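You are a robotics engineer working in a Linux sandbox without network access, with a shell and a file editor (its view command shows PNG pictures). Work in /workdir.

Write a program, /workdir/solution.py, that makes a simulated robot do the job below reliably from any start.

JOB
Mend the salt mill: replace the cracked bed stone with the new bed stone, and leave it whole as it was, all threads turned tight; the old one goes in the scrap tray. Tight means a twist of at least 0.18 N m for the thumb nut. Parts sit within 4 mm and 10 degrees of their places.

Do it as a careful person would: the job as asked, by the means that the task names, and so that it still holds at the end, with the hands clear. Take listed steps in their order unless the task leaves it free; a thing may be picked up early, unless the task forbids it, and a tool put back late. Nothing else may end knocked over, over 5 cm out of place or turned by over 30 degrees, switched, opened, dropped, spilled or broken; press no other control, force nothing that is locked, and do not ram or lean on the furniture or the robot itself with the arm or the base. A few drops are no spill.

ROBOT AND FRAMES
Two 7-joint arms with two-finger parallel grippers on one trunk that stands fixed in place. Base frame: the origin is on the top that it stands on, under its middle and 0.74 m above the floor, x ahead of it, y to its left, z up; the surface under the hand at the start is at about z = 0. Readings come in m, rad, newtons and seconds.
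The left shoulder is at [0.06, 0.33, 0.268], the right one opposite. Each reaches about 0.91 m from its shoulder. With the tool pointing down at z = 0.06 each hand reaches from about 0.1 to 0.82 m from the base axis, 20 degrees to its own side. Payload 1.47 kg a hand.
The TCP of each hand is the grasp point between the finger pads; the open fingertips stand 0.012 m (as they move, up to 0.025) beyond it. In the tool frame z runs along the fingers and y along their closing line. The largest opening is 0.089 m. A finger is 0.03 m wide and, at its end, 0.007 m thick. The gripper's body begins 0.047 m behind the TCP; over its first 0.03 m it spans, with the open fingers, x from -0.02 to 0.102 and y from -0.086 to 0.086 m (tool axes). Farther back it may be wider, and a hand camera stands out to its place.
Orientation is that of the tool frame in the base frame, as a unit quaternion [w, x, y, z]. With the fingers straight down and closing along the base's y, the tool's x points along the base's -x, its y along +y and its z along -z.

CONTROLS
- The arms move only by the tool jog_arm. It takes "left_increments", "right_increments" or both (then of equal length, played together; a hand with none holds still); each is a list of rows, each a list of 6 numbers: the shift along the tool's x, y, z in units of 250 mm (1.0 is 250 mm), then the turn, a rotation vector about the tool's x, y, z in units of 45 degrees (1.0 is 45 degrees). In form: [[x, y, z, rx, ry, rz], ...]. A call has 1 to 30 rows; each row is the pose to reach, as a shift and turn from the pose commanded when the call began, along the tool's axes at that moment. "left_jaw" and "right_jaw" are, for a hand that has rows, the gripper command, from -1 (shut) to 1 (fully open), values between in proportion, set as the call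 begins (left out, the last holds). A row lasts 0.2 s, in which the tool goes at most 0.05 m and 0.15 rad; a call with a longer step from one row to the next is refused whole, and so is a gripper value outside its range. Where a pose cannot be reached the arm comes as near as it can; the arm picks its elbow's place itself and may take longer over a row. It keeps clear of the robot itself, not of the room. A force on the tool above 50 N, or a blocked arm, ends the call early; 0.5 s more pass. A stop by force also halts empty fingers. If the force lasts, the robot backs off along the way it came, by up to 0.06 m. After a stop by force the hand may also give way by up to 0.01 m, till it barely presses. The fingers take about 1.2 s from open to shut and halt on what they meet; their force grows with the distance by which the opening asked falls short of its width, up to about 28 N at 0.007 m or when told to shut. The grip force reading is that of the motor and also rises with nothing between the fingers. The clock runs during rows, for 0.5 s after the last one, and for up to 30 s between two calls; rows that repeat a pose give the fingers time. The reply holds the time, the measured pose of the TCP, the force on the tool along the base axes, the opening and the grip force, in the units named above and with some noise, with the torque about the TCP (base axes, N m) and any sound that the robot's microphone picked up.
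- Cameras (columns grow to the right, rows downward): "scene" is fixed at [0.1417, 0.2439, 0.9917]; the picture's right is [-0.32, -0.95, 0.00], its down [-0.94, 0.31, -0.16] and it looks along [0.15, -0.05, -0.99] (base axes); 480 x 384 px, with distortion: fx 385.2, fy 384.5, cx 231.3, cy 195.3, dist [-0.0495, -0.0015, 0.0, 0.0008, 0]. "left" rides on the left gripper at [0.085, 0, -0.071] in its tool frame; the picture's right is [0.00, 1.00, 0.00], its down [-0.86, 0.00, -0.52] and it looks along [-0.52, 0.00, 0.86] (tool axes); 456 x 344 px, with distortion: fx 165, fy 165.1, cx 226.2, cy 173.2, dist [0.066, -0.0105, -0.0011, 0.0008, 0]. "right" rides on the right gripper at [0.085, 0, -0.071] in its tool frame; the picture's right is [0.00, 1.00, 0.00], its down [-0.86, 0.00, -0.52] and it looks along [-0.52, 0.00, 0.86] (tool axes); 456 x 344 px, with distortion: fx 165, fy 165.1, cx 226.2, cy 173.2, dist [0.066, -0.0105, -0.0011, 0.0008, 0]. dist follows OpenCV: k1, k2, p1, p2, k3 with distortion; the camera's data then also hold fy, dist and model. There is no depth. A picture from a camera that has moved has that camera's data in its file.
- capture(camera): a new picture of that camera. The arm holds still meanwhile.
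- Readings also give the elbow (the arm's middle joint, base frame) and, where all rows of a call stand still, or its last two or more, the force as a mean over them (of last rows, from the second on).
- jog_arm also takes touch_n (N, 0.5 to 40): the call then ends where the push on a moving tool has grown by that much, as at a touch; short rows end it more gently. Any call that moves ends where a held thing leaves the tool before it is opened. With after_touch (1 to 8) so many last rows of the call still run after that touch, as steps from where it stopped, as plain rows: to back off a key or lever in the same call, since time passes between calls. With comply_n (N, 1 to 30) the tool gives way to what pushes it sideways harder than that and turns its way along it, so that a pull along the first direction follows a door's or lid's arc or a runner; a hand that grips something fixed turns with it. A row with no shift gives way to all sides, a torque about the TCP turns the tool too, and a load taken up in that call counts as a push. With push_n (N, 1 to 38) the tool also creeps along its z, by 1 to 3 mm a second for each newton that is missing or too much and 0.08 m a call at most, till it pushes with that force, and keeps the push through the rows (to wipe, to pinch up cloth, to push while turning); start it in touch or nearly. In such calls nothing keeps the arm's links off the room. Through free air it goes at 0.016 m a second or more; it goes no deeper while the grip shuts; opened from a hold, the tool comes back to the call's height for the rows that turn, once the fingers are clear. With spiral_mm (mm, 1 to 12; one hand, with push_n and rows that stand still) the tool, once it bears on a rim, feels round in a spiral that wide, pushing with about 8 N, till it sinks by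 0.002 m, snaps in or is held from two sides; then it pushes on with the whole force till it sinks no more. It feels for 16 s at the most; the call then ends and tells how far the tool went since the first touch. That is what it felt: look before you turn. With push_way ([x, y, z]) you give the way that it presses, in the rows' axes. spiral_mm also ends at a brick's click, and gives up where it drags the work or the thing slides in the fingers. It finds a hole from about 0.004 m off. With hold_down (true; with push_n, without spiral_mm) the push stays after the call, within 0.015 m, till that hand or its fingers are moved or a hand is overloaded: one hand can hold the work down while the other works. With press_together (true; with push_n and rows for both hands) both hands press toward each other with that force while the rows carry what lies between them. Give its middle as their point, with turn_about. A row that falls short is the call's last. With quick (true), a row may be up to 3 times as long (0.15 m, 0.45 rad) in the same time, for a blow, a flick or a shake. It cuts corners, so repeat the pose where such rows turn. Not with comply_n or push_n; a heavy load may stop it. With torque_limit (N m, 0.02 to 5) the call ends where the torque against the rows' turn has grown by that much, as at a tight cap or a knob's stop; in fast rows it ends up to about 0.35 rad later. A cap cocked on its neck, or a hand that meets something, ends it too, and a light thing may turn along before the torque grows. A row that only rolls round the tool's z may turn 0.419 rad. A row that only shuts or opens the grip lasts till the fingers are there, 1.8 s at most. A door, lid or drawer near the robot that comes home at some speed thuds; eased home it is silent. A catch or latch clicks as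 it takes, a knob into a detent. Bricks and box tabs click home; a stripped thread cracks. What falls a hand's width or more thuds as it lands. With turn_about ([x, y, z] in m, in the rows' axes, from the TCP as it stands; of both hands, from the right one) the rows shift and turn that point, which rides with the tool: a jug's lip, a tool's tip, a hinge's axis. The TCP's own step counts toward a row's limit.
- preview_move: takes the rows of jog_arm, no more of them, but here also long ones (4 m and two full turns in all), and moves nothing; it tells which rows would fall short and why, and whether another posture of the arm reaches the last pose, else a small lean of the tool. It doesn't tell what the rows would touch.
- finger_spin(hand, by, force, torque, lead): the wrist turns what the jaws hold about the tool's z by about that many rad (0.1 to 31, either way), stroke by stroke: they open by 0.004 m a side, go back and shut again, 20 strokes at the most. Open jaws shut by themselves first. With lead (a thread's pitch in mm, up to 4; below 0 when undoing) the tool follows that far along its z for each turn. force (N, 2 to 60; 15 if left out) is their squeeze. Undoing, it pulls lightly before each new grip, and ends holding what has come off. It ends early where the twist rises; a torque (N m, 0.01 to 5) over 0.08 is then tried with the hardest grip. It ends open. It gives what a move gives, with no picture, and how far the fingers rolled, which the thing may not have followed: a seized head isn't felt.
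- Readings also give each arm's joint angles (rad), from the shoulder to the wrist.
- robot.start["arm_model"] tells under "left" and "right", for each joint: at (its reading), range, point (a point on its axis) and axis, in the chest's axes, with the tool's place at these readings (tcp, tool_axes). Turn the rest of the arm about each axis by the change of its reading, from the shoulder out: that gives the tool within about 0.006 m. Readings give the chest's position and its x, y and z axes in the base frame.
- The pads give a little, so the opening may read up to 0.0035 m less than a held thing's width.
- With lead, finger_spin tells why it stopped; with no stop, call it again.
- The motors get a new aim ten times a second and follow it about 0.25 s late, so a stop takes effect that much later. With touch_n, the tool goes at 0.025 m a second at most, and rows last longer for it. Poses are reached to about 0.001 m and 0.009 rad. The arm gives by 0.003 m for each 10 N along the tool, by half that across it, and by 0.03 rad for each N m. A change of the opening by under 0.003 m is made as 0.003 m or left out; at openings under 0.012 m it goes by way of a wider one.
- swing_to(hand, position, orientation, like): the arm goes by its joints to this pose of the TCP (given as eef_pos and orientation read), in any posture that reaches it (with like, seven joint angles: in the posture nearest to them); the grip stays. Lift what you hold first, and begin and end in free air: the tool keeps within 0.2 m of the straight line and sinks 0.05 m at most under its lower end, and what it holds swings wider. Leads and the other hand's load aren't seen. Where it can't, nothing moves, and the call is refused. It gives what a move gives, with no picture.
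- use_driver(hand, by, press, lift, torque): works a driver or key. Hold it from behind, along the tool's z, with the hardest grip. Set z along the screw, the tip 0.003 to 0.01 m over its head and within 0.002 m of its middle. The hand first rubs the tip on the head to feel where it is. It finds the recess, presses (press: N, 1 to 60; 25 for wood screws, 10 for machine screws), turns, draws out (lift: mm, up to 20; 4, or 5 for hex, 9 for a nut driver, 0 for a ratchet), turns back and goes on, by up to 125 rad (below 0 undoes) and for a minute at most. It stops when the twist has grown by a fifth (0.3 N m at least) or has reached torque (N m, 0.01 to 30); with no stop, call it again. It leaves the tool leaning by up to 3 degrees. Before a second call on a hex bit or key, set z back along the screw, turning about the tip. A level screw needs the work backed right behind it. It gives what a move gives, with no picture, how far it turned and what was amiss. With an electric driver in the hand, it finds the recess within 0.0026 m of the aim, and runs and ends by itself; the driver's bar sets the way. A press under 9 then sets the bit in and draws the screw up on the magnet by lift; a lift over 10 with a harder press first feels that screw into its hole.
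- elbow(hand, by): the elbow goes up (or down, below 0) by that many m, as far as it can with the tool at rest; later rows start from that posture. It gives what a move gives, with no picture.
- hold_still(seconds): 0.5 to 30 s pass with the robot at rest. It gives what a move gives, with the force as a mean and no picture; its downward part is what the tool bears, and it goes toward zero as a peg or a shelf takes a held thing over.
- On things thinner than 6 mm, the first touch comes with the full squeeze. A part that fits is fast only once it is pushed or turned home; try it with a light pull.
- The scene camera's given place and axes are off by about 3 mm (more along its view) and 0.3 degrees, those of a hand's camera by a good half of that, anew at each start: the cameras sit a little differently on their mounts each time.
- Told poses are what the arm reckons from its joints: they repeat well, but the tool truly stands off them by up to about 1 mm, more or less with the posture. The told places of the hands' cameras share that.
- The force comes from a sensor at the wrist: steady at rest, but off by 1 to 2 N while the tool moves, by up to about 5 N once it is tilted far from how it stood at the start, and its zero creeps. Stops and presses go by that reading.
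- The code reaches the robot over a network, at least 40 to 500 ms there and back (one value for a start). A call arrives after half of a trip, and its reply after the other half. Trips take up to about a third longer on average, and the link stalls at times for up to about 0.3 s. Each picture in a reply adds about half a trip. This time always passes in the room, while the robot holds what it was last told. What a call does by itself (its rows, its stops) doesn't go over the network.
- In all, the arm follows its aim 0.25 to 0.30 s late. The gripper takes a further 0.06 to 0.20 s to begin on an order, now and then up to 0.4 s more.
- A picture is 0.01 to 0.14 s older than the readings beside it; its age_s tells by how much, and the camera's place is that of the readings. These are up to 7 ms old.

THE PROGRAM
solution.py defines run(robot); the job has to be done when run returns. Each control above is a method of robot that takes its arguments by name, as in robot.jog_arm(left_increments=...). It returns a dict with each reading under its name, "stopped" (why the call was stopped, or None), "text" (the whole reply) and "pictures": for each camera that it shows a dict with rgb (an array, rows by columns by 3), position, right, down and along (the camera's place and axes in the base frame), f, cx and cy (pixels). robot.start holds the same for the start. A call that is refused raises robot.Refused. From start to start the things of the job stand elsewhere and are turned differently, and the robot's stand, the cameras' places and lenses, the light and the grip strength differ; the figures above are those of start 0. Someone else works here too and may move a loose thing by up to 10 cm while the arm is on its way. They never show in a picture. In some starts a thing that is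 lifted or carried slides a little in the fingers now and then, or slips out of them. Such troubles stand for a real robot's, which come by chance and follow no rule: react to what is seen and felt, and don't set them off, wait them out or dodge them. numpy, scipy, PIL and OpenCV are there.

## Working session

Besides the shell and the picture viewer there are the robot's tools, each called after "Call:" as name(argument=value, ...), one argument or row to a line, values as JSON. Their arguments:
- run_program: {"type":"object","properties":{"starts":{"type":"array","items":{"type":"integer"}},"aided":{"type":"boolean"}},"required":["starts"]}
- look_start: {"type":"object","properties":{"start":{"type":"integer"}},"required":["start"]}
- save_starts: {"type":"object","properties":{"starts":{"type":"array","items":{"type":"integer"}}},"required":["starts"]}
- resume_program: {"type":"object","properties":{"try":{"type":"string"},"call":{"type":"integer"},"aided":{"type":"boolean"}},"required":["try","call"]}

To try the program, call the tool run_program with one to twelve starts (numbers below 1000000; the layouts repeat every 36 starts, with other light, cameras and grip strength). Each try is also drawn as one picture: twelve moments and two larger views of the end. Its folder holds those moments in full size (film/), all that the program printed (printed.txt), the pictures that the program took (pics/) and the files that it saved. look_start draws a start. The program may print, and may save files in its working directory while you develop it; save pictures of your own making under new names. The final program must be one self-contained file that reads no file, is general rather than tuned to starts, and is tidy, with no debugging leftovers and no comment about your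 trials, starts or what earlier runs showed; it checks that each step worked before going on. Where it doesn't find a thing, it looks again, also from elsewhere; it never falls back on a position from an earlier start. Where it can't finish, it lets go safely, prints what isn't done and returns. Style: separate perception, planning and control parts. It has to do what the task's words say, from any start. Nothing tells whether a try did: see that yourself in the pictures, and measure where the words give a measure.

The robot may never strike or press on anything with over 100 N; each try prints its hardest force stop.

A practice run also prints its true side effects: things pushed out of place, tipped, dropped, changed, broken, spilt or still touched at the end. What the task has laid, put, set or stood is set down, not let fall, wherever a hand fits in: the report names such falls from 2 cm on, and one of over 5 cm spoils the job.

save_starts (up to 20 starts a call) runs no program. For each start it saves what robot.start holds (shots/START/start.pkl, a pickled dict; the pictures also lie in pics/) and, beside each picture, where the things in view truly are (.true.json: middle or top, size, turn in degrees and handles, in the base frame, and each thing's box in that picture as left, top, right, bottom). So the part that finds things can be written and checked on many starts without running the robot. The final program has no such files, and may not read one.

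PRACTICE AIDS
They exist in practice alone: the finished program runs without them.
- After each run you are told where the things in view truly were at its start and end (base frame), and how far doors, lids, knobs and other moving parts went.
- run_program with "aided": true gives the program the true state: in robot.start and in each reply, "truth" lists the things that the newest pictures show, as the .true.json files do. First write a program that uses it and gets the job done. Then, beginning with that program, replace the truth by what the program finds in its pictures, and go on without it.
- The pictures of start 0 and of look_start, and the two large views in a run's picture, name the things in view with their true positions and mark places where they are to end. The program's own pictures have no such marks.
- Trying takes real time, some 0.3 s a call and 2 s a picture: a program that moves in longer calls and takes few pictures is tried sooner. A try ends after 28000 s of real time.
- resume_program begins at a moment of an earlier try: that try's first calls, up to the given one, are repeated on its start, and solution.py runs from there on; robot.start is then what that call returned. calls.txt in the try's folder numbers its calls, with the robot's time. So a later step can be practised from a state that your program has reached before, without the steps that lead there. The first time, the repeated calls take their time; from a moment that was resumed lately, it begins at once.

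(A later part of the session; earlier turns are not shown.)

Call:
run_program(
  starts=[26,31,30,16,35,9,12,4],
  aided=true,
)

```text
start 26: the program ran to its end; ended at 444 s after 266 calls; force stops 0; side effects: none; picture: runs/023_start26/film.png
truly, at the start (base frame, m): new bed stone middle [0.247, 0.179, 0.01], turned -155.0 degrees; runner stone middle [0.24, 0.35, 0.056], turned -90.0 degrees; wooden hopper middle [0.24, 0.35, 0.057], turned -90.0 degrees; mill crank middle [0.24, 0.315, 0.106], turned -90.0 degrees; thumb nut middle [0.24, 0.35, 0.108], turned -90.0 degrees; scrap top [0.226, 0.024, 0.004], turned -91.0 degrees; leaflet middle [0.531, 0.086, 0.133], turned -89.0 degrees; scrap tray middle [0.226, 0.024, 0.01], turned -91.0 degrees
truly, at the end (base frame, m): new bed stone middle [0.24, 0.351, 0.036], turned -60.0 degrees; wooden hopper middle [0.241, 0.35, 0.057], turned -90.0 degrees; mill crank middle [0.24, 0.315, 0.105], turned -90.0 degrees; thumb nut middle [0.24, 0.35, 0.107], turned -57.0 degrees; cracked bed stone middle [0.228, 0.022, 0.014], turned 119.0 degrees; scrap top [0.226, 0.024, 0.004], turned -91.0 degrees; scrap tray middle [0.226, 0.024, 0.01], turned -91.0 degrees; leaflet middle [0.531, 0.086, 0.133], turned -89.0 degrees
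w by the amount asked
screw 6.21 1
   421.1 jog_arm r n=1 {'right_jaw': -0.16} p=[0.2389, 0.3507, 0.127] yaw=-154 F=[-0.2, 0.2, -0.6] Tz=0.01 g=0.0371 q=[1.3, 1.0, 0.1, 0.8, -0.1, 1.3, 0.9]
   422.3 jog_arm r n=3  p=[0.2385, 0.3502, 0.126] yaw=-96 F=[-1.0, -0.1, 0.0] Tz=0.01 g=0.0371 q=[1.2, 1.0, 0.2, 0.8, -0.2, 1.4, -0.1]
   423.2 jog_arm r n=1  p=[0.2401, 0.3507, 0.1277] yaw=-96 F=[-0.4, 0.1, -0.8] Tz=0.0 g=0.0371 q=[1.2, 1.0, 0.2, 0.8, -0.2, 1.3, -0.1]
   424.6 jog_arm r n=1 {'right_jaw': -1.0} p=[0.2388, 0.3498, 0.1274] yaw=-96 F=[-2.0, -2.2, 0.5] Tz=0.0 g=0.0273 q=[1.2, 1.0, 0.2, 0.8, -0.2, 1.3, -0.1]
   431.1 jog_arm r n=28 {'torque_limit': 0.28} p=[0.2383, 0.3509, 0.1273] yaw=172 F=[-1.1, -0.8, 0.1] Tz=-0.1 g=0.0273 q=[1.3, 1.0, -0.0, 0.8, 0.0, 1.3, 1.4] row 17 (right hand): the torque grew by the amount asked
screw 6.47 2
   432.4 jog_arm r n=1 {'right_jaw': -0.16} p=[0.2383, 0.351, 0.1273] yaw=173 F=[-0.3, -0.2, -0.3] Tz=0.01 g=0.0371 q=[1.3, 1.0, -0.0, 0.8, 0.0, 1.3, 1.4]
   433.9 jog_arm r n=4  p=[0.238, 0.351, 0.1264] yaw=-101 F=[-0.1, -0.2, -0.7] Tz=0.0 g=0.0371 q=[1.2, 1.0, 0.2, 0.8, -0.2, 1.3, 0.0]
   434.7 jog_arm r n=1  p=[0.2396, 0.3495, 0.1268] yaw=-101 F=[-0.3, 0.0, -0.6] Tz=0.01 g=0.0371 q=[1.2, 1.0, 0.2, 0.8, -0.2, 1.3, -0.0]
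   436.2 jog_arm r n=1 {'right_jaw': -1.0} p=[0.2391, 0.3502, 0.1273] yaw=-101 F=[-1.8, 2.0, -0.4] Tz=0.02 g=0.0276 q=[1.2, 1.0, 0.2, 0.8, -0.2, 1.3, -0.0]
   437.4 jog_arm r n=28 {'torque_limit': 0.28} p=[0.2391, 0.3502, 0.1268] yaw=-108 F=[-1.4, 0.9, -0.3] Tz=-0.09 g=0.0276 q=[1.2, 1.0, 0.2, 0.8, -0.2, 1.3, 0.1] row 3 (right hand): the torque grew by the amount asked
screw 6.49 3
   438.6 jog_arm r n=1 {'right_jaw': 0.04} p=[0.2391, 0.3502, 0.1277] yaw=-108 F=[-0.3, -0.5, -0.7] Tz=0.01 g=0.0455 q=[1.2, 1.0, 0.2, 0.8, -0.2, 1.3, 0.1]
   439.6 jog_arm r n=1  p=[0.2393, 0.3508, 0.1689] yaw=-108 F=[-0.8, 0.4, 0.9] Tz=-0.01 g=0.0455 q=[1.2, 1.0, 0.2, 0.6, -0.2, 1.5, 0.1]
        view 34
   true {'name': 'thumb nut', 'centre': [0.24, 0.35, 0.107], 'size': [0.028, 0.028, 0.016], 'yaw': -57.0, 'tilt': 0, 'foot_top_z': [0.099, 0.115]}
== step 12 take the hand clear at 439.6 s, real 533 s, cpu 9 s, calls 263
   441.0 jog_arm r n=1  p=[0.2382, 0.351, 0.1668] yaw=-108 F=[-0.6, -0.3, -0.4] Tz=0.0 g=0.0455 q=[1.2, 1.0, 0.2, 0.6, -0.2, 1.5, 0.1]
   444.1 swing_t r n=0  p=[0.175, 0.1053, 0.3597] yaw=132 F=[-0.4, -0.3, -0.6] Tz=0.01 g=0.0455 q=[1.3, -0.1, 0.0, 1.8, 0.0, 1.5, 2.1]
DONE at 444.1 s, real 536 s, cpu 9 s, calls 266

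start 31: the program ran to its end; ended at 364 s after 232 calls; force stops 0; side effects: none; picture: runs/023_start31/film.png
truly, at the start (base frame, m): new bed stone middle [0.042, 0.098, 0.01], turned -64.0 degrees; runner stone middle [0.11, -0.1, 0.056], turned 90.0 degrees; wooden hopper middle [0.11, -0.1, 0.057], turned 90.0 degrees; mill crank middle [0.11, -0.065, 0.106], turned 90.0 degrees; thumb nut middle [0.11, -0.1, 0.108], turned 90.0 degrees; scrap top [0.231, 0.107, 0.004], turned 88.0 degrees; scrap tray middle [0.231, 0.107, 0.01], turned 88.0 degrees
truly, at the end (base frame, m): new bed stone middle [0.042, 0.098, 0.01], turned -64.0 degrees; runner stone middle [0.32, -0.01, 0.01], turned 90.0 degrees; wooden hopper middle [0.319, 0.279, 0.031], turned 145.0 degrees; mill crank middle [0.32, -0.196, 0.018], turned 92.0 degrees; thumb nut middle [0.28, -0.07, 0.008], turned 138.0 degrees; cracked bed stone middle [0.231, 0.106, 0.014], turned 118.0 degrees; scrap top [0.231, 0.107, 0.004], turned 88.0 degrees; scrap tray middle [0.231, 0.107, 0.01], turned 88.0 degrees; leaflet middle [-0.16, 0.005, 0.133], turned 90.0 degrees
d 0.0 rad)
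   341.8 jog_arm l n=1 {'left_jaw': -1.0} p=[0.0465, 0.1003, 0.0885] yaw=26 F=[0.7, -0.9, 0.1] Tz=-0.1 g=0.0 q=[0.8, -0.7, 0.4, 3.1, 1.1, 1.1, -2.3]
   343.7 jog_arm l n=1 {'left_jaw': 0.62} p=[0.0466, 0.1003, 0.0885] yaw=26 F=[0.6, -1.2, 0.1] Tz=-0.11 g=0.0725 q=[0.8, -0.7, 0.4, 3.1, 1.1, 1.1, -2.3]
Mishap: the fingers did not close on the new bed stone.
   346.1 jog_arm l n=8  p=[0.0463, 0.1002, 0.1674] yaw=26 F=[0.4, -1.3, -0.3] Tz=-0.12 g=0.0725 q=[0.7, -1.0, 0.3, 3.0, 0.9, 1.4, -2.1]
   347.4 jog_arm l n=1 {'left_jaw': 0.62} p=[0.0458, 0.0995, 0.1737] yaw=26 F=[0.3, -0.8, -0.4] Tz=-0.07 g=0.0725 q=[0.7, -1.0, 0.3, 3.0, 0.8, 1.4, -2.1]
        view 31
   true {'name': 'new bed stone', 'centre': [0.042, 0.098, 0.01], 'size': [0.056, 0.056, 0.02], 'yaw': -64.0, 'tilt': 0, 'foot_top_z': [0.0, 0.02]}
   348.9 jog_arm l n=2  p=[0.0464, 0.0995, 0.1047] yaw=26 F=[0.4, -1.1, 0.0] Tz=-0.1 g=0.0725 q=[0.8, -0.8, 0.4, 3.1, 1.0, 1.1, -2.3]
   350.7 jog_arm l n=9 {'touch_n': 5.0} p=[0.0467, 0.0996, 0.0892] yaw=26 F=[0.1, -1.3, 0.0] Tz=-0.1 g=0.0725 q=[0.8, -0.7, 0.4, 3.1, 1.1, 1.1, -2.3] left hand out of reach, approached as far as the arm can: row 5 (row 5: the arm would meet the robot's body; short by 0.007 m and 0.0 rad)
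        view 32
   true {'name': 'new bed stone', 'centre': [0.042, 0.098, 0.01], 'size': [0.056, 0.056, 0.02], 'yaw': -64.0, 'tilt': 0, 'foot_top_z': [0.0, 0.02]}
   352.0 jog_arm l n=1  p=[0.0467, 0.0997, 0.0892] yaw=26 F=[0.3, -1.4, 0.0] Tz=-0.12 g=0.0725 q=[0.8, -0.7, 0.4, 3.1, 1.1, 1.1, -2.3]
   353.0 jog_arm l n=11 {'touch_n': 5.0} p=[0.0466, 0.0997, 0.0892] yaw=26 F=[0.3, -1.4, 0.0] Tz=-0.12 g=0.0725 q=[0.8, -0.7, 0.4, 3.1, 1.1, 1.1, -2.3] left hand out of reach, approached as far as the arm can: row 1 (row 1: the arm would meet the robot's body; short by 0.005 m and 0.0 rad)
   355.2 jog_arm l n=1 {'left_jaw': -1.0} p=[0.0468, 0.0997, 0.0891] yaw=26 F=[0.2, -1.6, -0.2] Tz=-0.13 g=0.0 q=[0.8, -0.7, 0.4, 3.1, 1.1, 1.1, -2.3]
   357.2 jog_arm l n=1 {'left_jaw': 0.62} p=[0.0468, 0.0997, 0.0891] yaw=26 F=[0.4, -1.5, -0.1] Tz=-0.14 g=0.0725 q=[0.8, -0.7, 0.4, 3.1, 1.1, 1.1, -2.3]
Mishap: the fingers did not close on the new bed stone.
   359.6 jog_arm l n=8  p=[0.0468, 0.1004, 0.1673] yaw=26 F=[0.3, -1.1, -0.5] Tz=-0.1 g=0.0729 q=[0.7, -1.0, 0.3, 3.0, 0.9, 1.4, -2.1]
   363.5 jog_arm l n=12  p=[0.1883, 0.0592, 0.3001] yaw=-34 F=[-0.5, -0.4, 0.2] Tz=0.0 g=0.0729 q=[0.9, -0.6, 0.2, 2.4, 0.1, 1.4, -2.7]
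Not done: fit the new bed stone

start 30: the program ran to its end; ended at 407 s after 252 calls; force stops 0; side effects: none; picture: runs/023_start30/film.png
truly, at the start (base frame, m): new bed stone middle [0.137, 0.219, 0.01], turned 166.0 degrees; runner stone middle [0.34, 0.3, 0.056], turned -90.0 degrees; wooden hopper middle [0.34, 0.3, 0.057], turned -90.0 degrees; mill crank middle [0.34, 0.265, 0.106], turned -90.0 degrees; thumb nut middle [0.34, 0.3, 0.108], turned -90.0 degrees; scrap top [0.172, 0.077, 0.004], turned 138.0 degrees; leaflet middle [0.569, 0.097, 0.133], turned -82.0 degrees; scrap tray middle [0.172, 0.077, 0.01], turned 138.0 degrees; salt crock middle [0.62, 0.57, 0.059], turned -90.0 degrees
truly, at the end (base frame, m): runner stone middle [0.34, 0.299, 0.056], turned -90.0 degrees; wooden hopper middle [0.34, 0.3, 0.057], turned -90.0 degrees; mill crank middle [0.34, 0.265, 0.105], turned -90.0 degrees; thumb nut middle [0.34, 0.3, 0.107], turned 4.0 degrees; cracked bed stone middle [0.172, 0.078, 0.014], turned -102.0 degrees; scrap top [0.172, 0.077, 0.004], turned 138.0 degrees; leaflet middle [0.569, 0.097, 0.133], turned -82.0 degrees; herb crock middle [0.62, -0.27, 0.059], turned -90.0 degrees; scrap tray middle [0.172, 0.077, 0.01], turned 138.0 degrees
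5, 0.1274] yaw=56 F=[0.2, -1.0, 0.0] Tz=-0.07 g=0.0274 q=[0.6, -0.6, -0.5, 2.8, -0.3, 0.9, -1.8] row 14 (left hand): the torque grew by the amount asked
screw 6.23 1
   388.1 jog_arm l n=1 {'left_jaw': -0.16} p=[0.3397, 0.2995, 0.1273] yaw=57 F=[0.1, -0.3, -0.3] Tz=0.0 g=0.0376 q=[0.6, -0.6, -0.5, 2.8, -0.3, 0.9, -1.8]
   389.7 jog_arm l n=5  p=[0.3401, 0.2996, 0.1274] yaw=157 F=[0.3, -0.3, -0.2] Tz=0.0 g=0.0376 q=[0.2, -0.5, -0.1, 2.8, -0.1, 0.8, -0.2]
   390.5 jog_arm l n=1  p=[0.3401, 0.2997, 0.1274] yaw=157 F=[0.1, -0.4, -0.1] Tz=0.0 g=0.0376 q=[0.2, -0.5, -0.1, 2.8, -0.1, 0.8, -0.2]
   391.7 jog_arm l n=1 {'left_jaw': -1.0} p=[0.3403, 0.3002, 0.1277] yaw=157 F=[0.3, 2.0, -0.2] Tz=0.04 g=0.0277 q=[0.2, -0.5, -0.1, 2.8, -0.1, 0.8, -0.2]
   397.7 jog_arm l n=28 {'torque_limit': 0.28} p=[0.3403, 0.3005, 0.1275] yaw=78 F=[0.0, 0.0, 0.0] Tz=-0.07 g=0.0274 q=[0.5, -0.6, -0.4, 2.8, -0.3, 0.9, -1.5] row 15 (left hand): the torque grew by the amount asked
screw 6.45 2
   398.8 jog_arm l n=1 {'left_jaw': -0.16} p=[0.3403, 0.3005, 0.1274] yaw=78 F=[0.1, -0.2, -0.1] Tz=0.0 g=0.0376 q=[0.5, -0.6, -0.4, 2.8, -0.3, 0.9, -1.5]
   400.2 jog_arm l n=4  p=[0.3405, 0.3005, 0.1276] yaw=164 F=[0.2, -0.3, -0.1] Tz=0.0 g=0.0376 q=[0.2, -0.5, -0.1, 2.8, -0.1, 0.8, -0.1]
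   401.0 jog_arm l n=1  p=[0.3405, 0.3005, 0.1275] yaw=164 F=[0.0, -0.3, -0.1] Tz=0.0 g=0.0376 q=[0.2, -0.5, -0.1, 2.8, -0.1, 0.8, -0.1]
   402.4 jog_arm l n=1 {'left_jaw': -1.0} p=[0.3394, 0.3003, 0.1274] yaw=164 F=[-0.1, -0.8, -0.1] Tz=0.01 g=0.0277 q=[0.2, -0.5, -0.1, 2.8, -0.1, 0.8, -0.1]
   403.4 jog_arm l n=28 {'torque_limit': 0.28} p=[0.34, 0.3003, 0.1274] yaw=161 F=[-0.2, -0.6, 0.0] Tz=-0.11 g=0.0277 q=[0.2, -0.5, -0.1, 2.8, -0.1, 0.8, -0.2] row 3 (left hand): the torque grew by the amount asked
screw 6.46 3
   404.6 jog_arm l n=1 {'left_jaw': 0.04} p=[0.34, 0.3003, 0.1273] yaw=161 F=[0.3, -0.3, -0.2] Tz=0.0 g=0.046 q=[0.2, -0.5, -0.1, 2.8, -0.1, 0.8, -0.2]
   405.4 jog_arm l n=1  p=[0.3398, 0.3002, 0.1675] yaw=161 F=[0.3, -0.2, -0.2] Tz=0.0 g=0.046 q=[0.2, -0.6, -0.1, 2.8, -0.1, 1.0, -0.2]
        view 32
   true {'name': 'thumb nut', 'centre': [0.34, 0.3, 0.107], 'size': [0.028, 0.028, 0.016], 'yaw': 4.0, 'tilt': 0, 'foot_top_z': [0.099, 0.115]}
== step 12 take the hand clear at 405.4 s, real 497 s, cpu 10 s, calls 250
   407.3 jog_arm l n=4  p=[0.3582, 0.2985, 0.2995] yaw=161 F=[0.2, -0.3, -0.1] Tz=0.0 g=0.046 q=[0.2, -0.6, -0.1, 2.4, -0.0, 1.4, -0.2]
DONE at 407.3 s, real 498 s, cpu 11 s, calls 252

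start 16: the program ran to its end; ended at 417 s after 233 calls; force stops 0; side effects: none; picture: runs/023_start16/film.png
truly, at the start (base frame, m): new bed stone middle [0.069, -0.09, 0.01], turned 153.0 degrees; runner stone middle [0.19, 0.0, 0.056], turned -90.0 degrees; wooden hopper middle [0.19, 0.0, 0.057], turned -90.0 degrees; mill crank middle [0.19, -0.035, 0.106], turned -90.0 degrees; thumb nut middle [0.19, 0.0, 0.108], turned -90.0 degrees; scrap top [0.206, -0.207, 0.004], turned 17.0 degrees; leaflet middle [0.496, -0.274, 0.133], turned -89.0 degrees; salt crock middle [0.47, 0.27, 0.059], turned -90.0 degrees; scrap tray middle [0.206, -0.207, 0.01], turned 17.0 degrees; herb crock middle [0.47, -0.57, 0.059], turned -90.0 degrees
truly, at the end (base frame, m): runner stone middle [0.19, 0.0, 0.056], turned -90.0 degrees; wooden hopper middle [0.19, -0.001, 0.057], turned -90.0 degrees; mill crank middle [0.416, 0.06, 0.011], turned -120.0 degrees; thumb nut middle [0.33, 0.11, 0.008], turned -106.0 degrees; cracked bed stone middle [0.206, -0.207, 0.014], turned -28.0 degrees; scrap top [0.206, -0.207, 0.004], turned 17.0 degrees; salt crock middle [0.47, 0.27, 0.059], turned -90.0 degrees; leaflet middle [0.496, -0.274, 0.133], turned -89.0 degrees
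20.0, 'tilt': 90, 'foot_top_z': [-0.001, 0.024]}
   389.5 jog_arm l n=1  p=[0.4267, 0.0787, 0.0847] yaw=-120 F=[0.4, 0.1, 0.8] Tz=0.0 g=0.036 q=[0.5, 0.1, 0.1, 2.3, -0.0, 0.7, 1.7]
   391.8 jog_arm l n=7 {'touch_n': 5.0} p=[0.4269, 0.0783, 0.0548] yaw=-120 F=[0.5, 0.0, 0.6] Tz=0.0 g=0.036 q=[0.5, 0.2, 0.1, 2.3, -0.0, 0.6, 1.7]
   393.5 jog_arm l n=1 {'left_jaw': -1.0} p=[0.4267, 0.0783, 0.0546] yaw=-120 F=[0.5, 0.0, 0.6] Tz=0.0 g=0.0 q=[0.5, 0.2, 0.1, 2.3, -0.0, 0.6, 1.7]
   395.2 jog_arm l n=1 {'left_jaw': -0.19} p=[0.4267, 0.0783, 0.0547] yaw=-120 F=[0.3, -0.1, 0.6] Tz=0.0 g=0.036 q=[0.5, 0.2, 0.1, 2.3, -0.0, 0.6, 1.7]
Mishap: the fingers did not close on the crank.
   398.5 jog_arm l n=12  p=[0.4266, 0.0791, 0.1673] yaw=-120 F=[0.3, 0.2, 0.3] Tz=0.0 g=0.036 q=[0.5, -0.0, 0.1, 2.2, -0.0, 0.9, 1.6]
   399.9 jog_arm l n=1 {'left_jaw': -0.19} p=[0.4265, 0.0791, 0.1668] yaw=-120 F=[0.3, 0.3, 0.2] Tz=0.0 g=0.036 q=[0.5, -0.0, 0.1, 2.2, 0.0, 0.9, 1.6]
        view 33
   true {'name': 'mill crank', 'centre': [0.416, 0.06, 0.011], 'size': [0.093, 0.024, 0.036], 'yaw': -120.0, 'tilt': 90, 'foot_top_z': [-0.001, 0.024]}
   401.7 jog_arm l n=2  p=[0.4268, 0.0785, 0.0965] yaw=-120 F=[0.4, -0.1, 0.4] Tz=-0.01 g=0.036 q=[0.5, 0.1, 0.1, 2.3, -0.0, 0.7, 1.7]
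   403.3 jog_arm l n=3 {'touch_n': 5.0} p=[0.4268, 0.0785, 0.085] yaw=-120 F=[0.1, 0.1, 1.0] Tz=-0.02 g=0.036 q=[0.5, 0.1, 0.1, 2.3, -0.0, 0.7, 1.7]
        view 34
   true {'name': 'mill crank', 'centre': [0.416, 0.06, 0.011], 'size': [0.093, 0.024, 0.036], 'yaw': -120.0, 'tilt': 90, 'foot_top_z': [-0.001, 0.024]}
   404.9 jog_arm l n=1  p=[0.427, 0.0784, 0.0851] yaw=-120 F=[0.1, 0.2, 0.8] Tz=-0.01 g=0.036 q=[0.5, 0.1, 0.1, 2.3, -0.0, 0.7, 1.7]
   407.4 jog_arm l n=7 {'touch_n': 5.0} p=[0.4267, 0.0789, 0.0538] yaw=-120 F=[0.6, 0.3, 0.6] Tz=0.0 g=0.036 q=[0.5, 0.2, 0.1, 2.3, -0.0, 0.6, 1.7]
   409.1 jog_arm l n=1 {'left_jaw': -1.0} p=[0.4269, 0.0788, 0.0548] yaw=-120 F=[0.6, 0.2, 0.6] Tz=0.0 g=0.0 q=[0.5, 0.2, 0.1, 2.3, -0.0, 0.6, 1.7]
   410.7 jog_arm l n=1 {'left_jaw': -0.19} p=[0.4269, 0.0788, 0.0547] yaw=-120 F=[0.7, 0.2, 0.6] Tz=0.0 g=0.036 q=[0.5, 0.2, 0.1, 2.3, -0.0, 0.6, 1.7]
Mishap: the fingers did not close on the crank.
   414.0 jog_arm l n=12  p=[0.4265, 0.0784, 0.1674] yaw=-120 F=[0.5, 0.1, 0.3] Tz=-0.01 g=0.036 q=[0.5, -0.0, 0.1, 2.2, 0.0, 0.9, 1.6]
   416.4 jog_arm l n=4  p=[0.4303, 0.075, 0.2993] yaw=-120 F=[0.5, 0.0, 0.1] Tz=0.0 g=0.036 q=[0.5, -0.1, 0.1, 1.9, 0.0, 1.3, 1.6]
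Not done: fit the crank

start 35: the program ran to its end; ended at 292 s after 170 calls; force stops 0; side effects: sm hopper on the floor; picture: runs/023_start35/film.png
truly, at the start (base frame, m): new bed stone middle [0.452, 0.126, 0.01], turned 155.0 degrees; runner stone middle [0.417, 0.219, 0.056], turned -135.0 degrees; wooden hopper middle [0.417, 0.219, 0.057], turned -135.0 degrees; mill crank middle [0.393, 0.195, 0.106], turned -135.0 degrees; thumb nut middle [0.417, 0.219, 0.108], turned -135.0 degrees; scrap top [0.281, 0.063, 0.004], turned -78.0 degrees; leaflet middle [0.563, -0.04, 0.133], turned -135.0 degrees; scrap tray middle [0.281, 0.063, 0.01], turned -78.0 degrees
truly, at the end (base frame, m): new bed stone middle [0.418, 0.219, 0.036], turned 75.0 degrees; runner stone middle [0.417, 0.219, 0.056], turned -135.0 degrees; mill crank middle [0.375, 0.446, 0.018], turned -135.0 degrees; thumb nut middle [0.497, 0.379, 0.008], turned -87.0 degrees; cracked bed stone middle [0.282, 0.063, 0.014], turned 173.0 degrees; scrap top [0.281, 0.063, 0.004], turned -78.0 degrees; scrap tray middle [0.281, 0.063, 0.01], turned -78.0 degrees; leaflet middle [0.563, -0.04, 0.133], turned -135.0 degrees
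, -0.1, 2.5, -0.0, 0.9, -2.5]
        view 19
   true {'name': 'runner stone', 'centre': [0.417, 0.219, 0.056], 'size': [0.055, 0.055, 0.02], 'yaw': -135.0, 'tilt': 0, 'foot_top_z': [0.046, 0.066]}
== step 9 fit the hopper at 270.0 s, real 297 s, cpu 8 s, calls 154
   274.8 jog_arm l n=16 {'left_jaw': 1.0} p=[0.6065, 0.2993, 0.1757] yaw=135 F=[0.0, -0.6, -0.5] Tz=0.01 g=0.0889 q=[0.2, 0.3, -0.2, 1.8, 0.1, 1.0, -0.8]
        view 20
   true {'name': 'wooden hopper', 'centre': [0.607, 0.299, 0.031], 'size': [0.077, 0.077, 0.061], 'yaw': -135.0, 'tilt': 0, 'foot_top_z': [0.0, 0.061]}
   276.1 jog_arm l n=2  p=[0.6071, 0.2986, 0.1182] yaw=135 F=[0.1, -0.6, -0.1] Tz=0.0 g=0.0889 q=[0.2, 0.4, -0.2, 1.9, 0.1, 0.9, -0.8]
   278.4 jog_arm l n=8 {'touch_n': 5.0} p=[0.607, 0.2984, 0.0783] yaw=135 F=[0.1, -0.6, -0.3] Tz=-0.01 g=0.0889 q=[0.2, 0.5, -0.2, 1.9, 0.1, 0.8, -0.8]
        view 21
   true {'name': 'wooden hopper', 'centre': [0.607, 0.299, 0.031], 'size': [0.077, 0.077, 0.061], 'yaw': -135.0, 'tilt': 0, 'foot_top_z': [0.0, 0.061]}
   279.5 jog_arm l n=1  p=[0.6071, 0.2986, 0.0785] yaw=135 F=[0.1, -0.4, -0.4] Tz=0.01 g=0.0889 q=[0.2, 0.4, -0.2, 1.9, 0.1, 0.8, -0.8]
   281.4 jog_arm l n=6 {'touch_n': 5.0} p=[0.607, 0.2996, 0.0483] yaw=135 F=[0.1, -1.1, -0.1] Tz=0.01 g=0.0889 q=[0.2, 0.5, -0.2, 1.9, 0.1, 0.7, -0.8]
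   283.3 jog_arm l n=1 {'left_jaw': -1.0} p=[0.6071, 0.2995, 0.0482] yaw=135 F=[-0.4, -0.9, 0.2] Tz=-0.01 g=0.0768 q=[0.2, 0.5, -0.2, 1.9, 0.1, 0.7, -0.8]
   285.0 jog_arm l n=5  p=[0.6066, 0.2996, 0.1766] yaw=135 F=[0.4, -0.4, -1.7] Tz=-0.01 g=0.0768 q=[0.2, 0.3, -0.2, 1.8, 0.1, 1.0, -0.8]
   287.3 jog_arm l n=5  p=[0.4169, 0.2193, 0.1761] yaw=135 F=[0.1, -0.2, -0.8] Tz=0.01 g=0.0422 q=[0.3, -0.3, -0.0, 2.5, -0.0, 0.9, -0.5] row 5 (left hand): the held thing left the tool
Mishap: the hopper left the fingers.
   289.6 jog_arm l n=1 {'left_jaw': 1.0} p=[0.4168, 0.2191, 0.1758] yaw=135 F=[0.0, -0.5, -0.4] Tz=0.0 g=0.0889 q=[0.3, -0.3, -0.0, 2.5, -0.0, 0.9, -0.5] heard: thud, thud
        view 22
   true {'name': 'wooden hopper', 'centre': [1.03, 0.099, -0.699], 'size': [0.077, 0.077, 0.061], 'yaw': -9.0, 'tilt': 145, 'foot_top_z': [-0.746, -0.652]}
Mishap: the hand cannot stand there.
Mishap: the hand cannot stand there.
Mishap: the hand cannot stand there.
Mishap: the hand cannot stand there.
   292.2 jog_arm l n=5  p=[0.3459, 0.2409, 0.2994] yaw=135 F=[-0.3, -0.5, -0.4] Tz=0.0 g=0.0889 q=[0.3, -0.6, -0.0, 2.4, -0.0, 1.4, -0.5]
Not done: fit the hopper

start 9: the program ran to its end; ended at 476 s after 252 calls; force stops 0; side effects: none; picture: runs/023_start9/film.png
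truly, at the start (base frame, m): new bed stone middle [0.321, 0.2, 0.01], turned -67.0 degrees; runner stone middle [0.34, 0.35, 0.056], turned -90.0 degrees; wooden hopper middle [0.34, 0.35, 0.057], turned -90.0 degrees; mill crank middle [0.34, 0.315, 0.106], turned -90.0 degrees; thumb nut middle [0.34, 0.35, 0.108], turned -90.0 degrees; scrap top [0.247, -0.016, 0.004], turned -101.0 degrees; leaflet middle [0.513, 0.309, 0.133], turned -95.0 degrees; scrap tray middle [0.247, -0.016, 0.01], turned -101.0 degrees; salt crock middle [0.62, 0.62, 0.059], turned -90.0 degrees
truly, at the end (base frame, m): runner stone middle [0.34, 0.349, 0.056], turned -90.0 degrees; wooden hopper middle [0.34, 0.351, 0.057], turned -90.0 degrees; mill crank middle [0.34, 0.315, 0.105], turned -90.0 degrees; thumb nut middle [0.34, 0.35, 0.107], turned -12.0 degrees; leaflet middle [0.513, 0.309, 0.133], turned -95.0 degrees; salt crock middle [0.62, 0.62, 0.059], turned -90.0 degrees
7 F=[-0.7, -0.6, -0.2] Tz=-0.06 g=0.0276 q=[0.3, -0.6, -0.4, 2.8, -0.3, 0.9, -1.8] row 14 (left hand): the torque grew by the amount asked
screw 6.16 1
   451.8 jog_arm l n=1 {'left_jaw': -0.16} p=[0.34, 0.3496, 0.1263] yaw=67 F=[-0.4, -0.1, -0.4] Tz=0.01 g=0.0376 q=[0.3, -0.6, -0.4, 2.8, -0.3, 0.9, -1.8]
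   453.6 jog_arm l n=5  p=[0.3396, 0.35, 0.1264] yaw=168 F=[-0.4, -0.1, 0.1] Tz=0.01 g=0.0376 q=[0.0, -0.5, -0.1, 2.8, -0.1, 0.8, -0.2]
   454.6 jog_arm l n=1  p=[0.3398, 0.3496, 0.127] yaw=168 F=[-0.5, -0.1, -0.5] Tz=0.02 g=0.0376 q=[0.0, -0.5, -0.1, 2.8, -0.1, 0.8, -0.2]
   456.2 jog_arm l n=1 {'left_jaw': -1.0} p=[0.34, 0.3501, 0.1271] yaw=168 F=[0.1, 2.4, -0.5] Tz=0.0 g=0.0272 q=[0.0, -0.5, -0.1, 2.8, -0.1, 0.8, -0.2]
   463.3 jog_arm l n=28 {'torque_limit': 0.28} p=[0.3401, 0.3503, 0.1268] yaw=67 F=[-0.1, -0.3, -0.2] Tz=-0.09 g=0.0272 q=[0.3, -0.6, -0.4, 2.8, -0.3, 0.9, -1.8] row 19 (left hand): the torque grew by the amount asked
screw 6.44 2
   464.7 jog_arm l n=1 {'left_jaw': -0.16} p=[0.3401, 0.3503, 0.1269] yaw=67 F=[-0.6, -0.4, -0.1] Tz=0.02 g=0.0372 q=[0.3, -0.6, -0.4, 2.8, -0.3, 0.9, -1.8]
   466.6 jog_arm l n=5  p=[0.3402, 0.3506, 0.127] yaw=167 F=[-0.5, -0.2, -0.3] Tz=0.01 g=0.0372 q=[0.0, -0.5, -0.1, 2.8, -0.0, 0.8, -0.3]
   467.6 jog_arm l n=1  p=[0.3399, 0.3505, 0.1268] yaw=167 F=[-0.4, -0.3, -0.3] Tz=0.01 g=0.0372 q=[0.0, -0.5, -0.1, 2.8, -0.1, 0.8, -0.3]
   469.0 jog_arm l n=1 {'left_jaw': -1.0} p=[0.34, 0.3501, 0.1268] yaw=167 F=[-0.3, -0.8, -0.2] Tz=0.01 g=0.028 q=[0.0, -0.5, -0.1, 2.8, -0.1, 0.8, -0.3]
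   470.8 jog_arm l n=28 {'torque_limit': 0.28} p=[0.3396, 0.3506, 0.1261] yaw=154 F=[-0.6, 0.1, -0.3] Tz=-0.11 g=0.0268 q=[0.0, -0.5, -0.1, 2.8, -0.1, 0.8, -0.5] row 3 (left hand): the torque grew by the amount asked
screw 6.48 3
   472.3 jog_arm l n=1 {'left_jaw': 0.04} p=[0.3396, 0.3506, 0.1261] yaw=154 F=[-0.2, -0.3, -0.3] Tz=0.02 g=0.046 q=[0.0, -0.5, -0.1, 2.8, -0.1, 0.8, -0.5]
   473.3 jog_arm l n=1  p=[0.3391, 0.3508, 0.1667] yaw=154 F=[-0.2, -0.2, -0.6] Tz=0.02 g=0.046 q=[0.0, -0.6, -0.1, 2.8, -0.1, 1.0, -0.5]
        view 32
   true {'name': 'thumb nut', 'centre': [0.34, 0.35, 0.107], 'size': [0.028, 0.028, 0.016], 'yaw': -12.0, 'tilt': 0, 'foot_top_z': [0.099, 0.115]}
== step 12 take the hand clear at 473.3 s, real 545 s, cpu 10 s, calls 250
   476.0 jog_arm l n=4  p=[0.3591, 0.3524, 0.3002] yaw=154 F=[-0.4, -0.1, 0.0] Tz=0.02 g=0.046 q=[0.1, -0.6, -0.1, 2.4, -0.1, 1.4, -0.5]
DONE at 476.0 s, real 547 s, cpu 11 s, calls 252

start 12: the program ran to its end; ended at 505 s after 284 calls; force stops 0; side effects: none; picture: runs/023_start12/film.png
truly, at the start (base frame, m): new bed stone middle [0.155, 0.083, 0.01], turned -120.0 degrees; runner stone middle [0.24, 0.25, 0.056], turned -90.0 degrees; wooden hopper middle [0.24, 0.25, 0.057], turned -90.0 degrees; mill crank middle [0.24, 0.215, 0.106], turned -90.0 degrees; thumb nut middle [0.24, 0.25, 0.108], turned -90.0 degrees; scrap top [0.146, -0.042, 0.004], turned -173.0 degrees; leaflet middle [0.521, 0.098, 0.133], turned -85.0 degrees; salt crock middle [0.52, 0.52, 0.059], turned -90.0 degrees
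truly, at the end (base frame, m): new bed stone middle [0.241, 0.25, 0.036], turned 166.0 degrees; runner stone middle [0.241, 0.251, 0.056], turned -90.0 degrees; wooden hopper middle [0.24, 0.249, 0.057], turned -90.0 degrees; mill crank middle [0.24, 0.215, 0.105], turned -90.0 degrees; thumb nut middle [0.24, 0.25, 0.107], turned -86.0 degrees; cracked bed stone middle [0.146, -0.042, 0.014], turned 66.0 degrees; scrap top [0.146, -0.042, 0.004], turned -173.0 degrees; scrap tray middle [0.146, -0.042, 0.01], turned -173.0 degrees; leaflet middle [0.521, 0.098, 0.133], turned -85.0 degrees
502, 0.1268] yaw=7 F=[-0.3, -0.2, 0.3] Tz=-0.1 g=0.028 q=[0.6, 0.8, 1.0, 1.5, -0.7, 1.2, -1.6] row 5 (right hand): the torque grew by the amount asked
screw 6.2 1
   482.4 jog_arm r n=1 {'right_jaw': -0.16} p=[0.2392, 0.2502, 0.1269] yaw=7 F=[-0.6, -0.2, 0.3] Tz=-0.01 g=0.0376 q=[0.6, 0.8, 1.0, 1.5, -0.7, 1.2, -1.6]
   483.3 jog_arm r n=1  p=[0.2392, 0.2502, 0.1268] yaw=7 F=[-0.5, -0.3, 0.3] Tz=-0.01 g=0.0376 q=[0.6, 0.8, 1.0, 1.5, -0.7, 1.2, -1.6]
   484.2 jog_arm r n=1  p=[0.2392, 0.2502, 0.1268] yaw=7 F=[-0.5, -0.3, 0.3] Tz=-0.01 g=0.0376 q=[0.6, 0.8, 1.0, 1.5, -0.7, 1.2, -1.6]
   485.7 jog_arm r n=1 {'right_jaw': -1.0} p=[0.2401, 0.2504, 0.1271] yaw=7 F=[0.1, -1.7, 0.5] Tz=-0.02 g=0.028 q=[0.6, 0.8, 1.0, 1.5, -0.7, 1.2, -1.6]
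   491.8 jog_arm r n=28 {'torque_limit': 0.28} p=[0.2396, 0.2494, 0.1265] yaw=-72 F=[-0.4, -0.8, 0.0] Tz=-0.11 g=0.028 q=[0.7, 0.7, 0.7, 1.6, -0.5, 1.1, -0.3] row 16 (right hand): the torque grew by the amount asked
screw 6.42 2
   493.2 jog_arm r n=1 {'right_jaw': -0.16} p=[0.2397, 0.2495, 0.1266] yaw=-72 F=[-0.1, -0.4, 0.0] Tz=-0.01 g=0.0376 q=[0.7, 0.7, 0.7, 1.6, -0.5, 1.1, -0.3]
   494.1 jog_arm r n=1  p=[0.2396, 0.2494, 0.1265] yaw=-72 F=[-0.2, -0.3, 0.1] Tz=-0.01 g=0.0376 q=[0.7, 0.7, 0.7, 1.6, -0.5, 1.1, -0.3]
   495.0 jog_arm r n=1  p=[0.2396, 0.2494, 0.1265] yaw=-72 F=[-0.1, -0.5, 0.1] Tz=-0.01 g=0.0376 q=[0.7, 0.7, 0.7, 1.6, -0.5, 1.1, -0.3]
   496.5 jog_arm r n=1 {'right_jaw': -1.0} p=[0.2395, 0.2494, 0.1278] yaw=-72 F=[-0.3, -0.2, 0.4] Tz=-0.01 g=0.028 q=[0.7, 0.7, 0.7, 1.6, -0.5, 1.1, -0.3]
   498.0 jog_arm r n=28 {'torque_limit': 0.28} p=[0.2393, 0.2496, 0.1278] yaw=-84 F=[-0.7, 0.4, 1.0] Tz=-0.13 g=0.028 q=[0.8, 0.7, 0.7, 1.6, -0.4, 1.1, -0.1] row 3 (right hand): the torque grew by the amount asked
screw 6.46 3
   499.3 jog_arm r n=1 {'right_jaw': 0.04} p=[0.2393, 0.2496, 0.1277] yaw=-84 F=[-0.5, -0.5, 0.2] Tz=-0.01 g=0.0461 q=[0.8, 0.7, 0.7, 1.6, -0.4, 1.1, -0.1]
   500.2 jog_arm r n=1  p=[0.2394, 0.2487, 0.1674] yaw=-84 F=[-0.4, -0.2, -0.3] Tz=-0.02 g=0.0461 q=[0.7, 0.6, 0.7, 1.5, -0.4, 1.2, -0.2]
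        view 39
   true {'name': 'thumb nut', 'centre': [0.24, 0.25, 0.107], 'size': [0.028, 0.028, 0.016], 'yaw': -86.0, 'tilt': 0, 'foot_top_z': [0.099, 0.115]}
== step 12 take the hand clear at 500.2 s, real 580 s, cpu 11 s, calls 282
   505.4 jog_arm r n=19  p=[0.1943, 0.0989, 0.3002] yaw=156 F=[-0.3, -0.2, 0.1] Tz=-0.01 g=0.0461 q=[0.7, -0.1, 0.5, 1.9, 0.1, 1.3, 1.6]
DONE at 505.4 s, real 584 s, cpu 11 s, calls 284

start 4: the program ran to its end; ended at 552 s after 258 calls; force stops 0; side effects: none; picture: runs/023_start4/film.png
truly, at the start (base frame, m): new bed stone middle [0.266, 0.203, 0.01], turned -80.0 degrees; runner stone middle [0.24, 0.35, 0.056], turned -90.0 degrees; wooden hopper middle [0.24, 0.35, 0.057], turned -90.0 degrees; mill crank middle [0.24, 0.315, 0.106], turned -90.0 degrees; thumb nut middle [0.24, 0.35, 0.108], turned -90.0 degrees; scrap top [0.198, -0.1, 0.004], turned -61.0 degrees; leaflet middle [0.5, 0.202, 0.133], turned -79.0 degrees; scrap tray middle [0.198, -0.1, 0.01], turned -61.0 degrees
truly, at the end (base frame, m): new bed stone middle [0.24, 0.35, 0.036], turned -76.0 degrees; runner stone middle [0.24, 0.351, 0.056], turned -90.0 degrees; wooden hopper middle [0.24, 0.351, 0.057], turned -89.0 degrees; mill crank middle [0.24, 0.315, 0.105], turned -90.0 degrees; thumb nut middle [0.24, 0.35, 0.107], turned 48.0 degrees; cracked bed stone middle [0.198, -0.1, 0.014], turned -46.0 degrees; scrap top [0.198, -0.1, 0.004], turned -61.0 degrees; scrap tray middle [0.198, -0.1, 0.01], turned -61.0 degrees; leaflet middle [0.5, 0.202, 0.133], turned -79.0 degrees
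 the torque grew by the amount asked
screw 6.17 1
   520.3 jog_arm r n=1 {'right_jaw': -0.16} p=[0.2396, 0.35, 0.1263] yaw=-140 F=[-0.1, -0.3, 0.5] Tz=0.01 g=0.0374 q=[1.3, 1.0, 0.1, 0.8, -0.1, 1.3, 0.6]
   521.9 jog_arm r n=2  p=[0.2404, 0.3496, 0.1263] yaw=-96 F=[0.1, -0.3, 0.4] Tz=0.0 g=0.0374 q=[1.2, 1.0, 0.2, 0.8, -0.2, 1.3, -0.1]
   523.2 jog_arm r n=1  p=[0.239, 0.3507, 0.1278] yaw=-96 F=[0.0, -0.3, 0.3] Tz=0.01 g=0.0374 q=[1.2, 1.0, 0.2, 0.8, -0.2, 1.3, -0.1]
   524.8 jog_arm r n=1 {'right_jaw': -1.0} p=[0.2395, 0.3505, 0.1275] yaw=-96 F=[0.1, -0.7, 0.5] Tz=0.0 g=0.0281 q=[1.2, 1.0, 0.2, 0.8, -0.2, 1.3, -0.1]
   532.7 jog_arm r n=28 {'torque_limit': 0.28} p=[0.24, 0.35, 0.1271] yaw=155 F=[-0.2, -0.3, 0.5] Tz=-0.09 g=0.0273 q=[1.3, 1.0, -0.1, 0.8, 0.1, 1.3, 1.7] row 20 (right hand): the torque grew by the amount asked
screw 6.47 2
   534.4 jog_arm r n=1 {'right_jaw': -0.16} p=[0.24, 0.3501, 0.1271] yaw=156 F=[0.1, -0.2, 0.3] Tz=0.0 g=0.0371 q=[1.3, 1.0, -0.1, 0.8, 0.1, 1.3, 1.7]
   536.5 jog_arm r n=5  p=[0.24, 0.3501, 0.1276] yaw=-104 F=[-0.1, -0.3, 0.4] Tz=0.01 g=0.0374 q=[1.2, 1.0, 0.2, 0.8, -0.2, 1.4, 0.0]
   537.7 jog_arm r n=1  p=[0.2403, 0.3499, 0.127] yaw=-104 F=[-0.1, -0.3, 0.3] Tz=0.0 g=0.0371 q=[1.2, 1.0, 0.2, 0.8, -0.2, 1.3, 0.0]
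   539.5 jog_arm r n=1 {'right_jaw': -1.0} p=[0.2398, 0.3501, 0.1269] yaw=-104 F=[-1.2, -0.1, 0.7] Tz=0.0 g=0.0281 q=[1.2, 1.0, 0.2, 0.8, -0.2, 1.3, 0.0]
   541.5 jog_arm r n=28 {'torque_limit': 0.28} p=[0.2397, 0.3498, 0.1269] yaw=-116 F=[-1.0, -0.2, 0.5] Tz=-0.11 g=0.0273 q=[1.2, 1.0, 0.2, 0.8, -0.2, 1.3, 0.3] row 3 (right hand): the torque grew by the amount asked
screw 6.51 3
   543.2 jog_arm r n=1 {'right_jaw': 0.04} p=[0.2396, 0.3498, 0.1268] yaw=-116 F=[-0.3, -0.2, 0.4] Tz=0.0 g=0.0464 q=[1.2, 1.0, 0.2, 0.8, -0.2, 1.3, 0.3]
   545.3 jog_arm r n=1  p=[0.2395, 0.3494, 0.1656] yaw=-116 F=[-0.2, -0.3, 0.7] Tz=-0.01 g=0.0464 q=[1.3, 1.0, 0.2, 0.7, -0.2, 1.5, 0.2]
        view 32
   true {'name': 'thumb nut', 'centre': [0.24, 0.35, 0.107], 'size': [0.028, 0.028, 0.016], 'yaw': 48.0, 'tilt': 0, 'foot_top_z': [0.099, 0.115]}
== step 12 take the hand clear at 545.3 s, real 604 s, cpu 9 s, calls 255
   548.9 jog_arm r n=1  p=[0.2385, 0.3498, 0.1659] yaw=-116 F=[0.0, -0.3, 0.4] Tz=-0.01 g=0.0464 q=[1.3, 1.0, 0.2, 0.7, -0.2, 1.5, 0.2]
   551.4 swing_t r n=0  p=[0.1747, 0.1044, 0.3606] yaw=-176 F=[-0.2, -0.6, 0.6] Tz=-0.01 g=0.0464 q=[1.2, -0.1, 0.1, 1.8, 0.0, 1.5, 1.2]
DONE at 551.4 s, real 608 s, cpu 9 s, calls 258
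```

```bash
cd /workdir; for r in runs/023_*; do echo "#### $r"; grep -n -E "Mishap|heard|left the tool|slid|REFUSED|spiral_mm|held: seen|out of reach" $r/printed.txt | sed -E "s/ q=\[[^]]*\]//" | cut -c1-200 | grep -v -E "held: seen.*\[ ?-?[01]\.[0-9]? +-?[01]\.[0-9]? +-?[01]\.[0-9]? ?\]" | head -24; done
```

```text
#### runs/023_start12
226:   374.3 jog_arm r n=2 {'push_n': 6.0, 'spiral_mm': 4} p=[0.2393, 0.2184, 0.1134] yaw=-91 F=[0.8, 1.8, 3.5] Tz=-0.02 g=0.0141 the right tool went since the first touch: [-0.0008, -0.0012, -0.0012]
#### runs/023_start16
201:   345.8 jog_arm l n=5  p=[0.4293, 0.0499, 0.1388] yaw=-90 F=[0.5, 0.1, 0.0] Tz=-0.01 g=0.0 row 5 (left hand): the held thing left the tool
202:Mishap: the crank left the fingers.
219:Mishap: the fingers did not close on the crank.
232:Mishap: the fingers did not close on the crank.
245:Mishap: the fingers did not close on the crank.
258:Mishap: the fingers did not close on the crank.
#### runs/023_start26
74:   held: seen - reckoned (mm, deg) [-1.6 -2.   0.3] 0.3
213:   312.1 jog_arm r n=2 {'push_n': 6.0, 'spiral_mm': 4} p=[0.2382, 0.3187, 0.1144] yaw=-91 F=[-1.4, -0.5, 1.1] Tz=0.03 g=0.014 the right tool went since the first touch: [-0.0008, -0.0008, -0.0009]
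#### runs/023_start30
204:   292.7 jog_arm l n=2 {'push_n': 6.0, 'spiral_mm': 4} p=[0.3406, 0.2678, 0.1146] yaw=-89 F=[0.6, -0.1, -0.3] Tz=-0.02 g=0.0141 the left tool went since the first touch: [0.0005, -0.0003, -0.0002]
#### runs/023_start31
102:Mishap: the crank did not come to stand where it should.
110:Mishap: the crank left the fingers.
184:   296.9 jog_arm l n=9 {'touch_n': 5.0} p=[0.0461, 0.1002, 0.0851] yaw=26 F=[-0.2, -1.3, -0.3] Tz=-0.09 g=0.072 left hand out of reach, approached as far as the arm can: row 6 (row 6: the arm woul
188:   299.2 jog_arm l n=11 {'touch_n': 5.0} p=[0.0461, 0.1001, 0.0852] yaw=26 F=[-0.4, -1.3, -0.3] Tz=-0.09 g=0.072 left hand out of reach, approached as far as the arm can: row 1 (row 1: the arm wou
191:Mishap: the fingers did not close on the new bed stone.
197:   310.3 jog_arm l n=9 {'touch_n': 5.0} p=[0.0465, 0.1, 0.0889] yaw=26 F=[0.3, -1.1, -0.1] Tz=-0.09 g=0.0715 left hand out of reach, approached as far as the arm can: row 5 (row 5: the arm would m
201:   312.6 jog_arm l n=11 {'touch_n': 5.0} p=[0.0466, 0.0999, 0.0891] yaw=26 F=[0.3, -1.0, -0.2] Tz=-0.09 g=0.0715 left hand out of reach, approached as far as the arm can: row 1 (row 1: the arm wou
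204:Mishap: the fingers did not close on the new bed stone.
210:   323.8 jog_arm l n=9 {'touch_n': 5.0} p=[0.0463, 0.1002, 0.0853] yaw=26 F=[0.1, -1.0, -0.3] Tz=-0.08 g=0.0725 left hand out of reach, approached as far as the arm can: row 5 (row 5: the arm woul
214:   326.3 jog_arm l n=11 {'touch_n': 5.0} p=[0.0463, 0.1, 0.0835] yaw=26 F=[0.2, -1.2, -0.3] Tz=-0.11 g=0.0725 left hand out of reach, approached as far as the arm can: row 2 (row 2: the arm would 
217:Mishap: the fingers did not close on the new bed stone.
223:   337.5 jog_arm l n=8 {'touch_n': 5.0} p=[0.0466, 0.1004, 0.089] yaw=26 F=[-0.2, -0.8, -0.4] Tz=-0.05 g=0.0725 left hand out of reach, approached as far as the arm can: row 4 (row 4: the arm woul
227:   339.8 jog_arm l n=11 {'touch_n': 5.0} p=[0.0466, 0.1004, 0.0891] yaw=26 F=[-0.2, -0.7, -0.2] Tz=-0.04 g=0.0725 left hand out of reach, approached as far as the arm can: row 1 (row 1: the arm wo
230:Mishap: the fingers did not close on the new bed stone.
236:   350.7 jog_arm l n=9 {'touch_n': 5.0} p=[0.0467, 0.0996, 0.0892] yaw=26 F=[0.1, -1.3, 0.0] Tz=-0.1 g=0.0725 left hand out of reach, approached as far as the arm can: row 5 (row 5: the arm would 
240:   353.0 jog_arm l n=11 {'touch_n': 5.0} p=[0.0466, 0.0997, 0.0892] yaw=26 F=[0.3, -1.4, 0.0] Tz=-0.12 g=0.0725 left hand out of reach, approached as far as the arm can: row 1 (row 1: the arm woul
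243:Mishap: the fingers did not close on the new bed stone.
#### runs/023_start35
179:   287.3 jog_arm l n=5  p=[0.4169, 0.2193, 0.1761] yaw=135 F=[0.1, -0.2, -0.8] Tz=0.01 g=0.0422 row 5 (left hand): the held thing left the tool
180:Mishap: the hopper left the fingers.
181:   289.6 jog_arm l n=1 {'left_jaw': 1.0} p=[0.4168, 0.2191, 0.1758] yaw=135 F=[0.0, -0.5, -0.4] Tz=0.0 g=0.0889 heard: thud, thud
184:Mishap: the hand cannot stand there.
185:Mishap: the hand cannot stand there.
186:Mishap: the hand cannot stand there.
187:Mishap: the hand cannot stand there.
#### runs/023_start4
#### runs/023_start9
204:   342.3 jog_arm l n=2 {'push_n': 6.0, 'spiral_mm': 4} p=[0.3403, 0.3181, 0.1142] yaw=-90 F=[0.4, -0.5, -0.3] Tz=-0.01 g=0.014 the left tool went since the first touch: [-0.0003, -0.0008, -0.0099]
```

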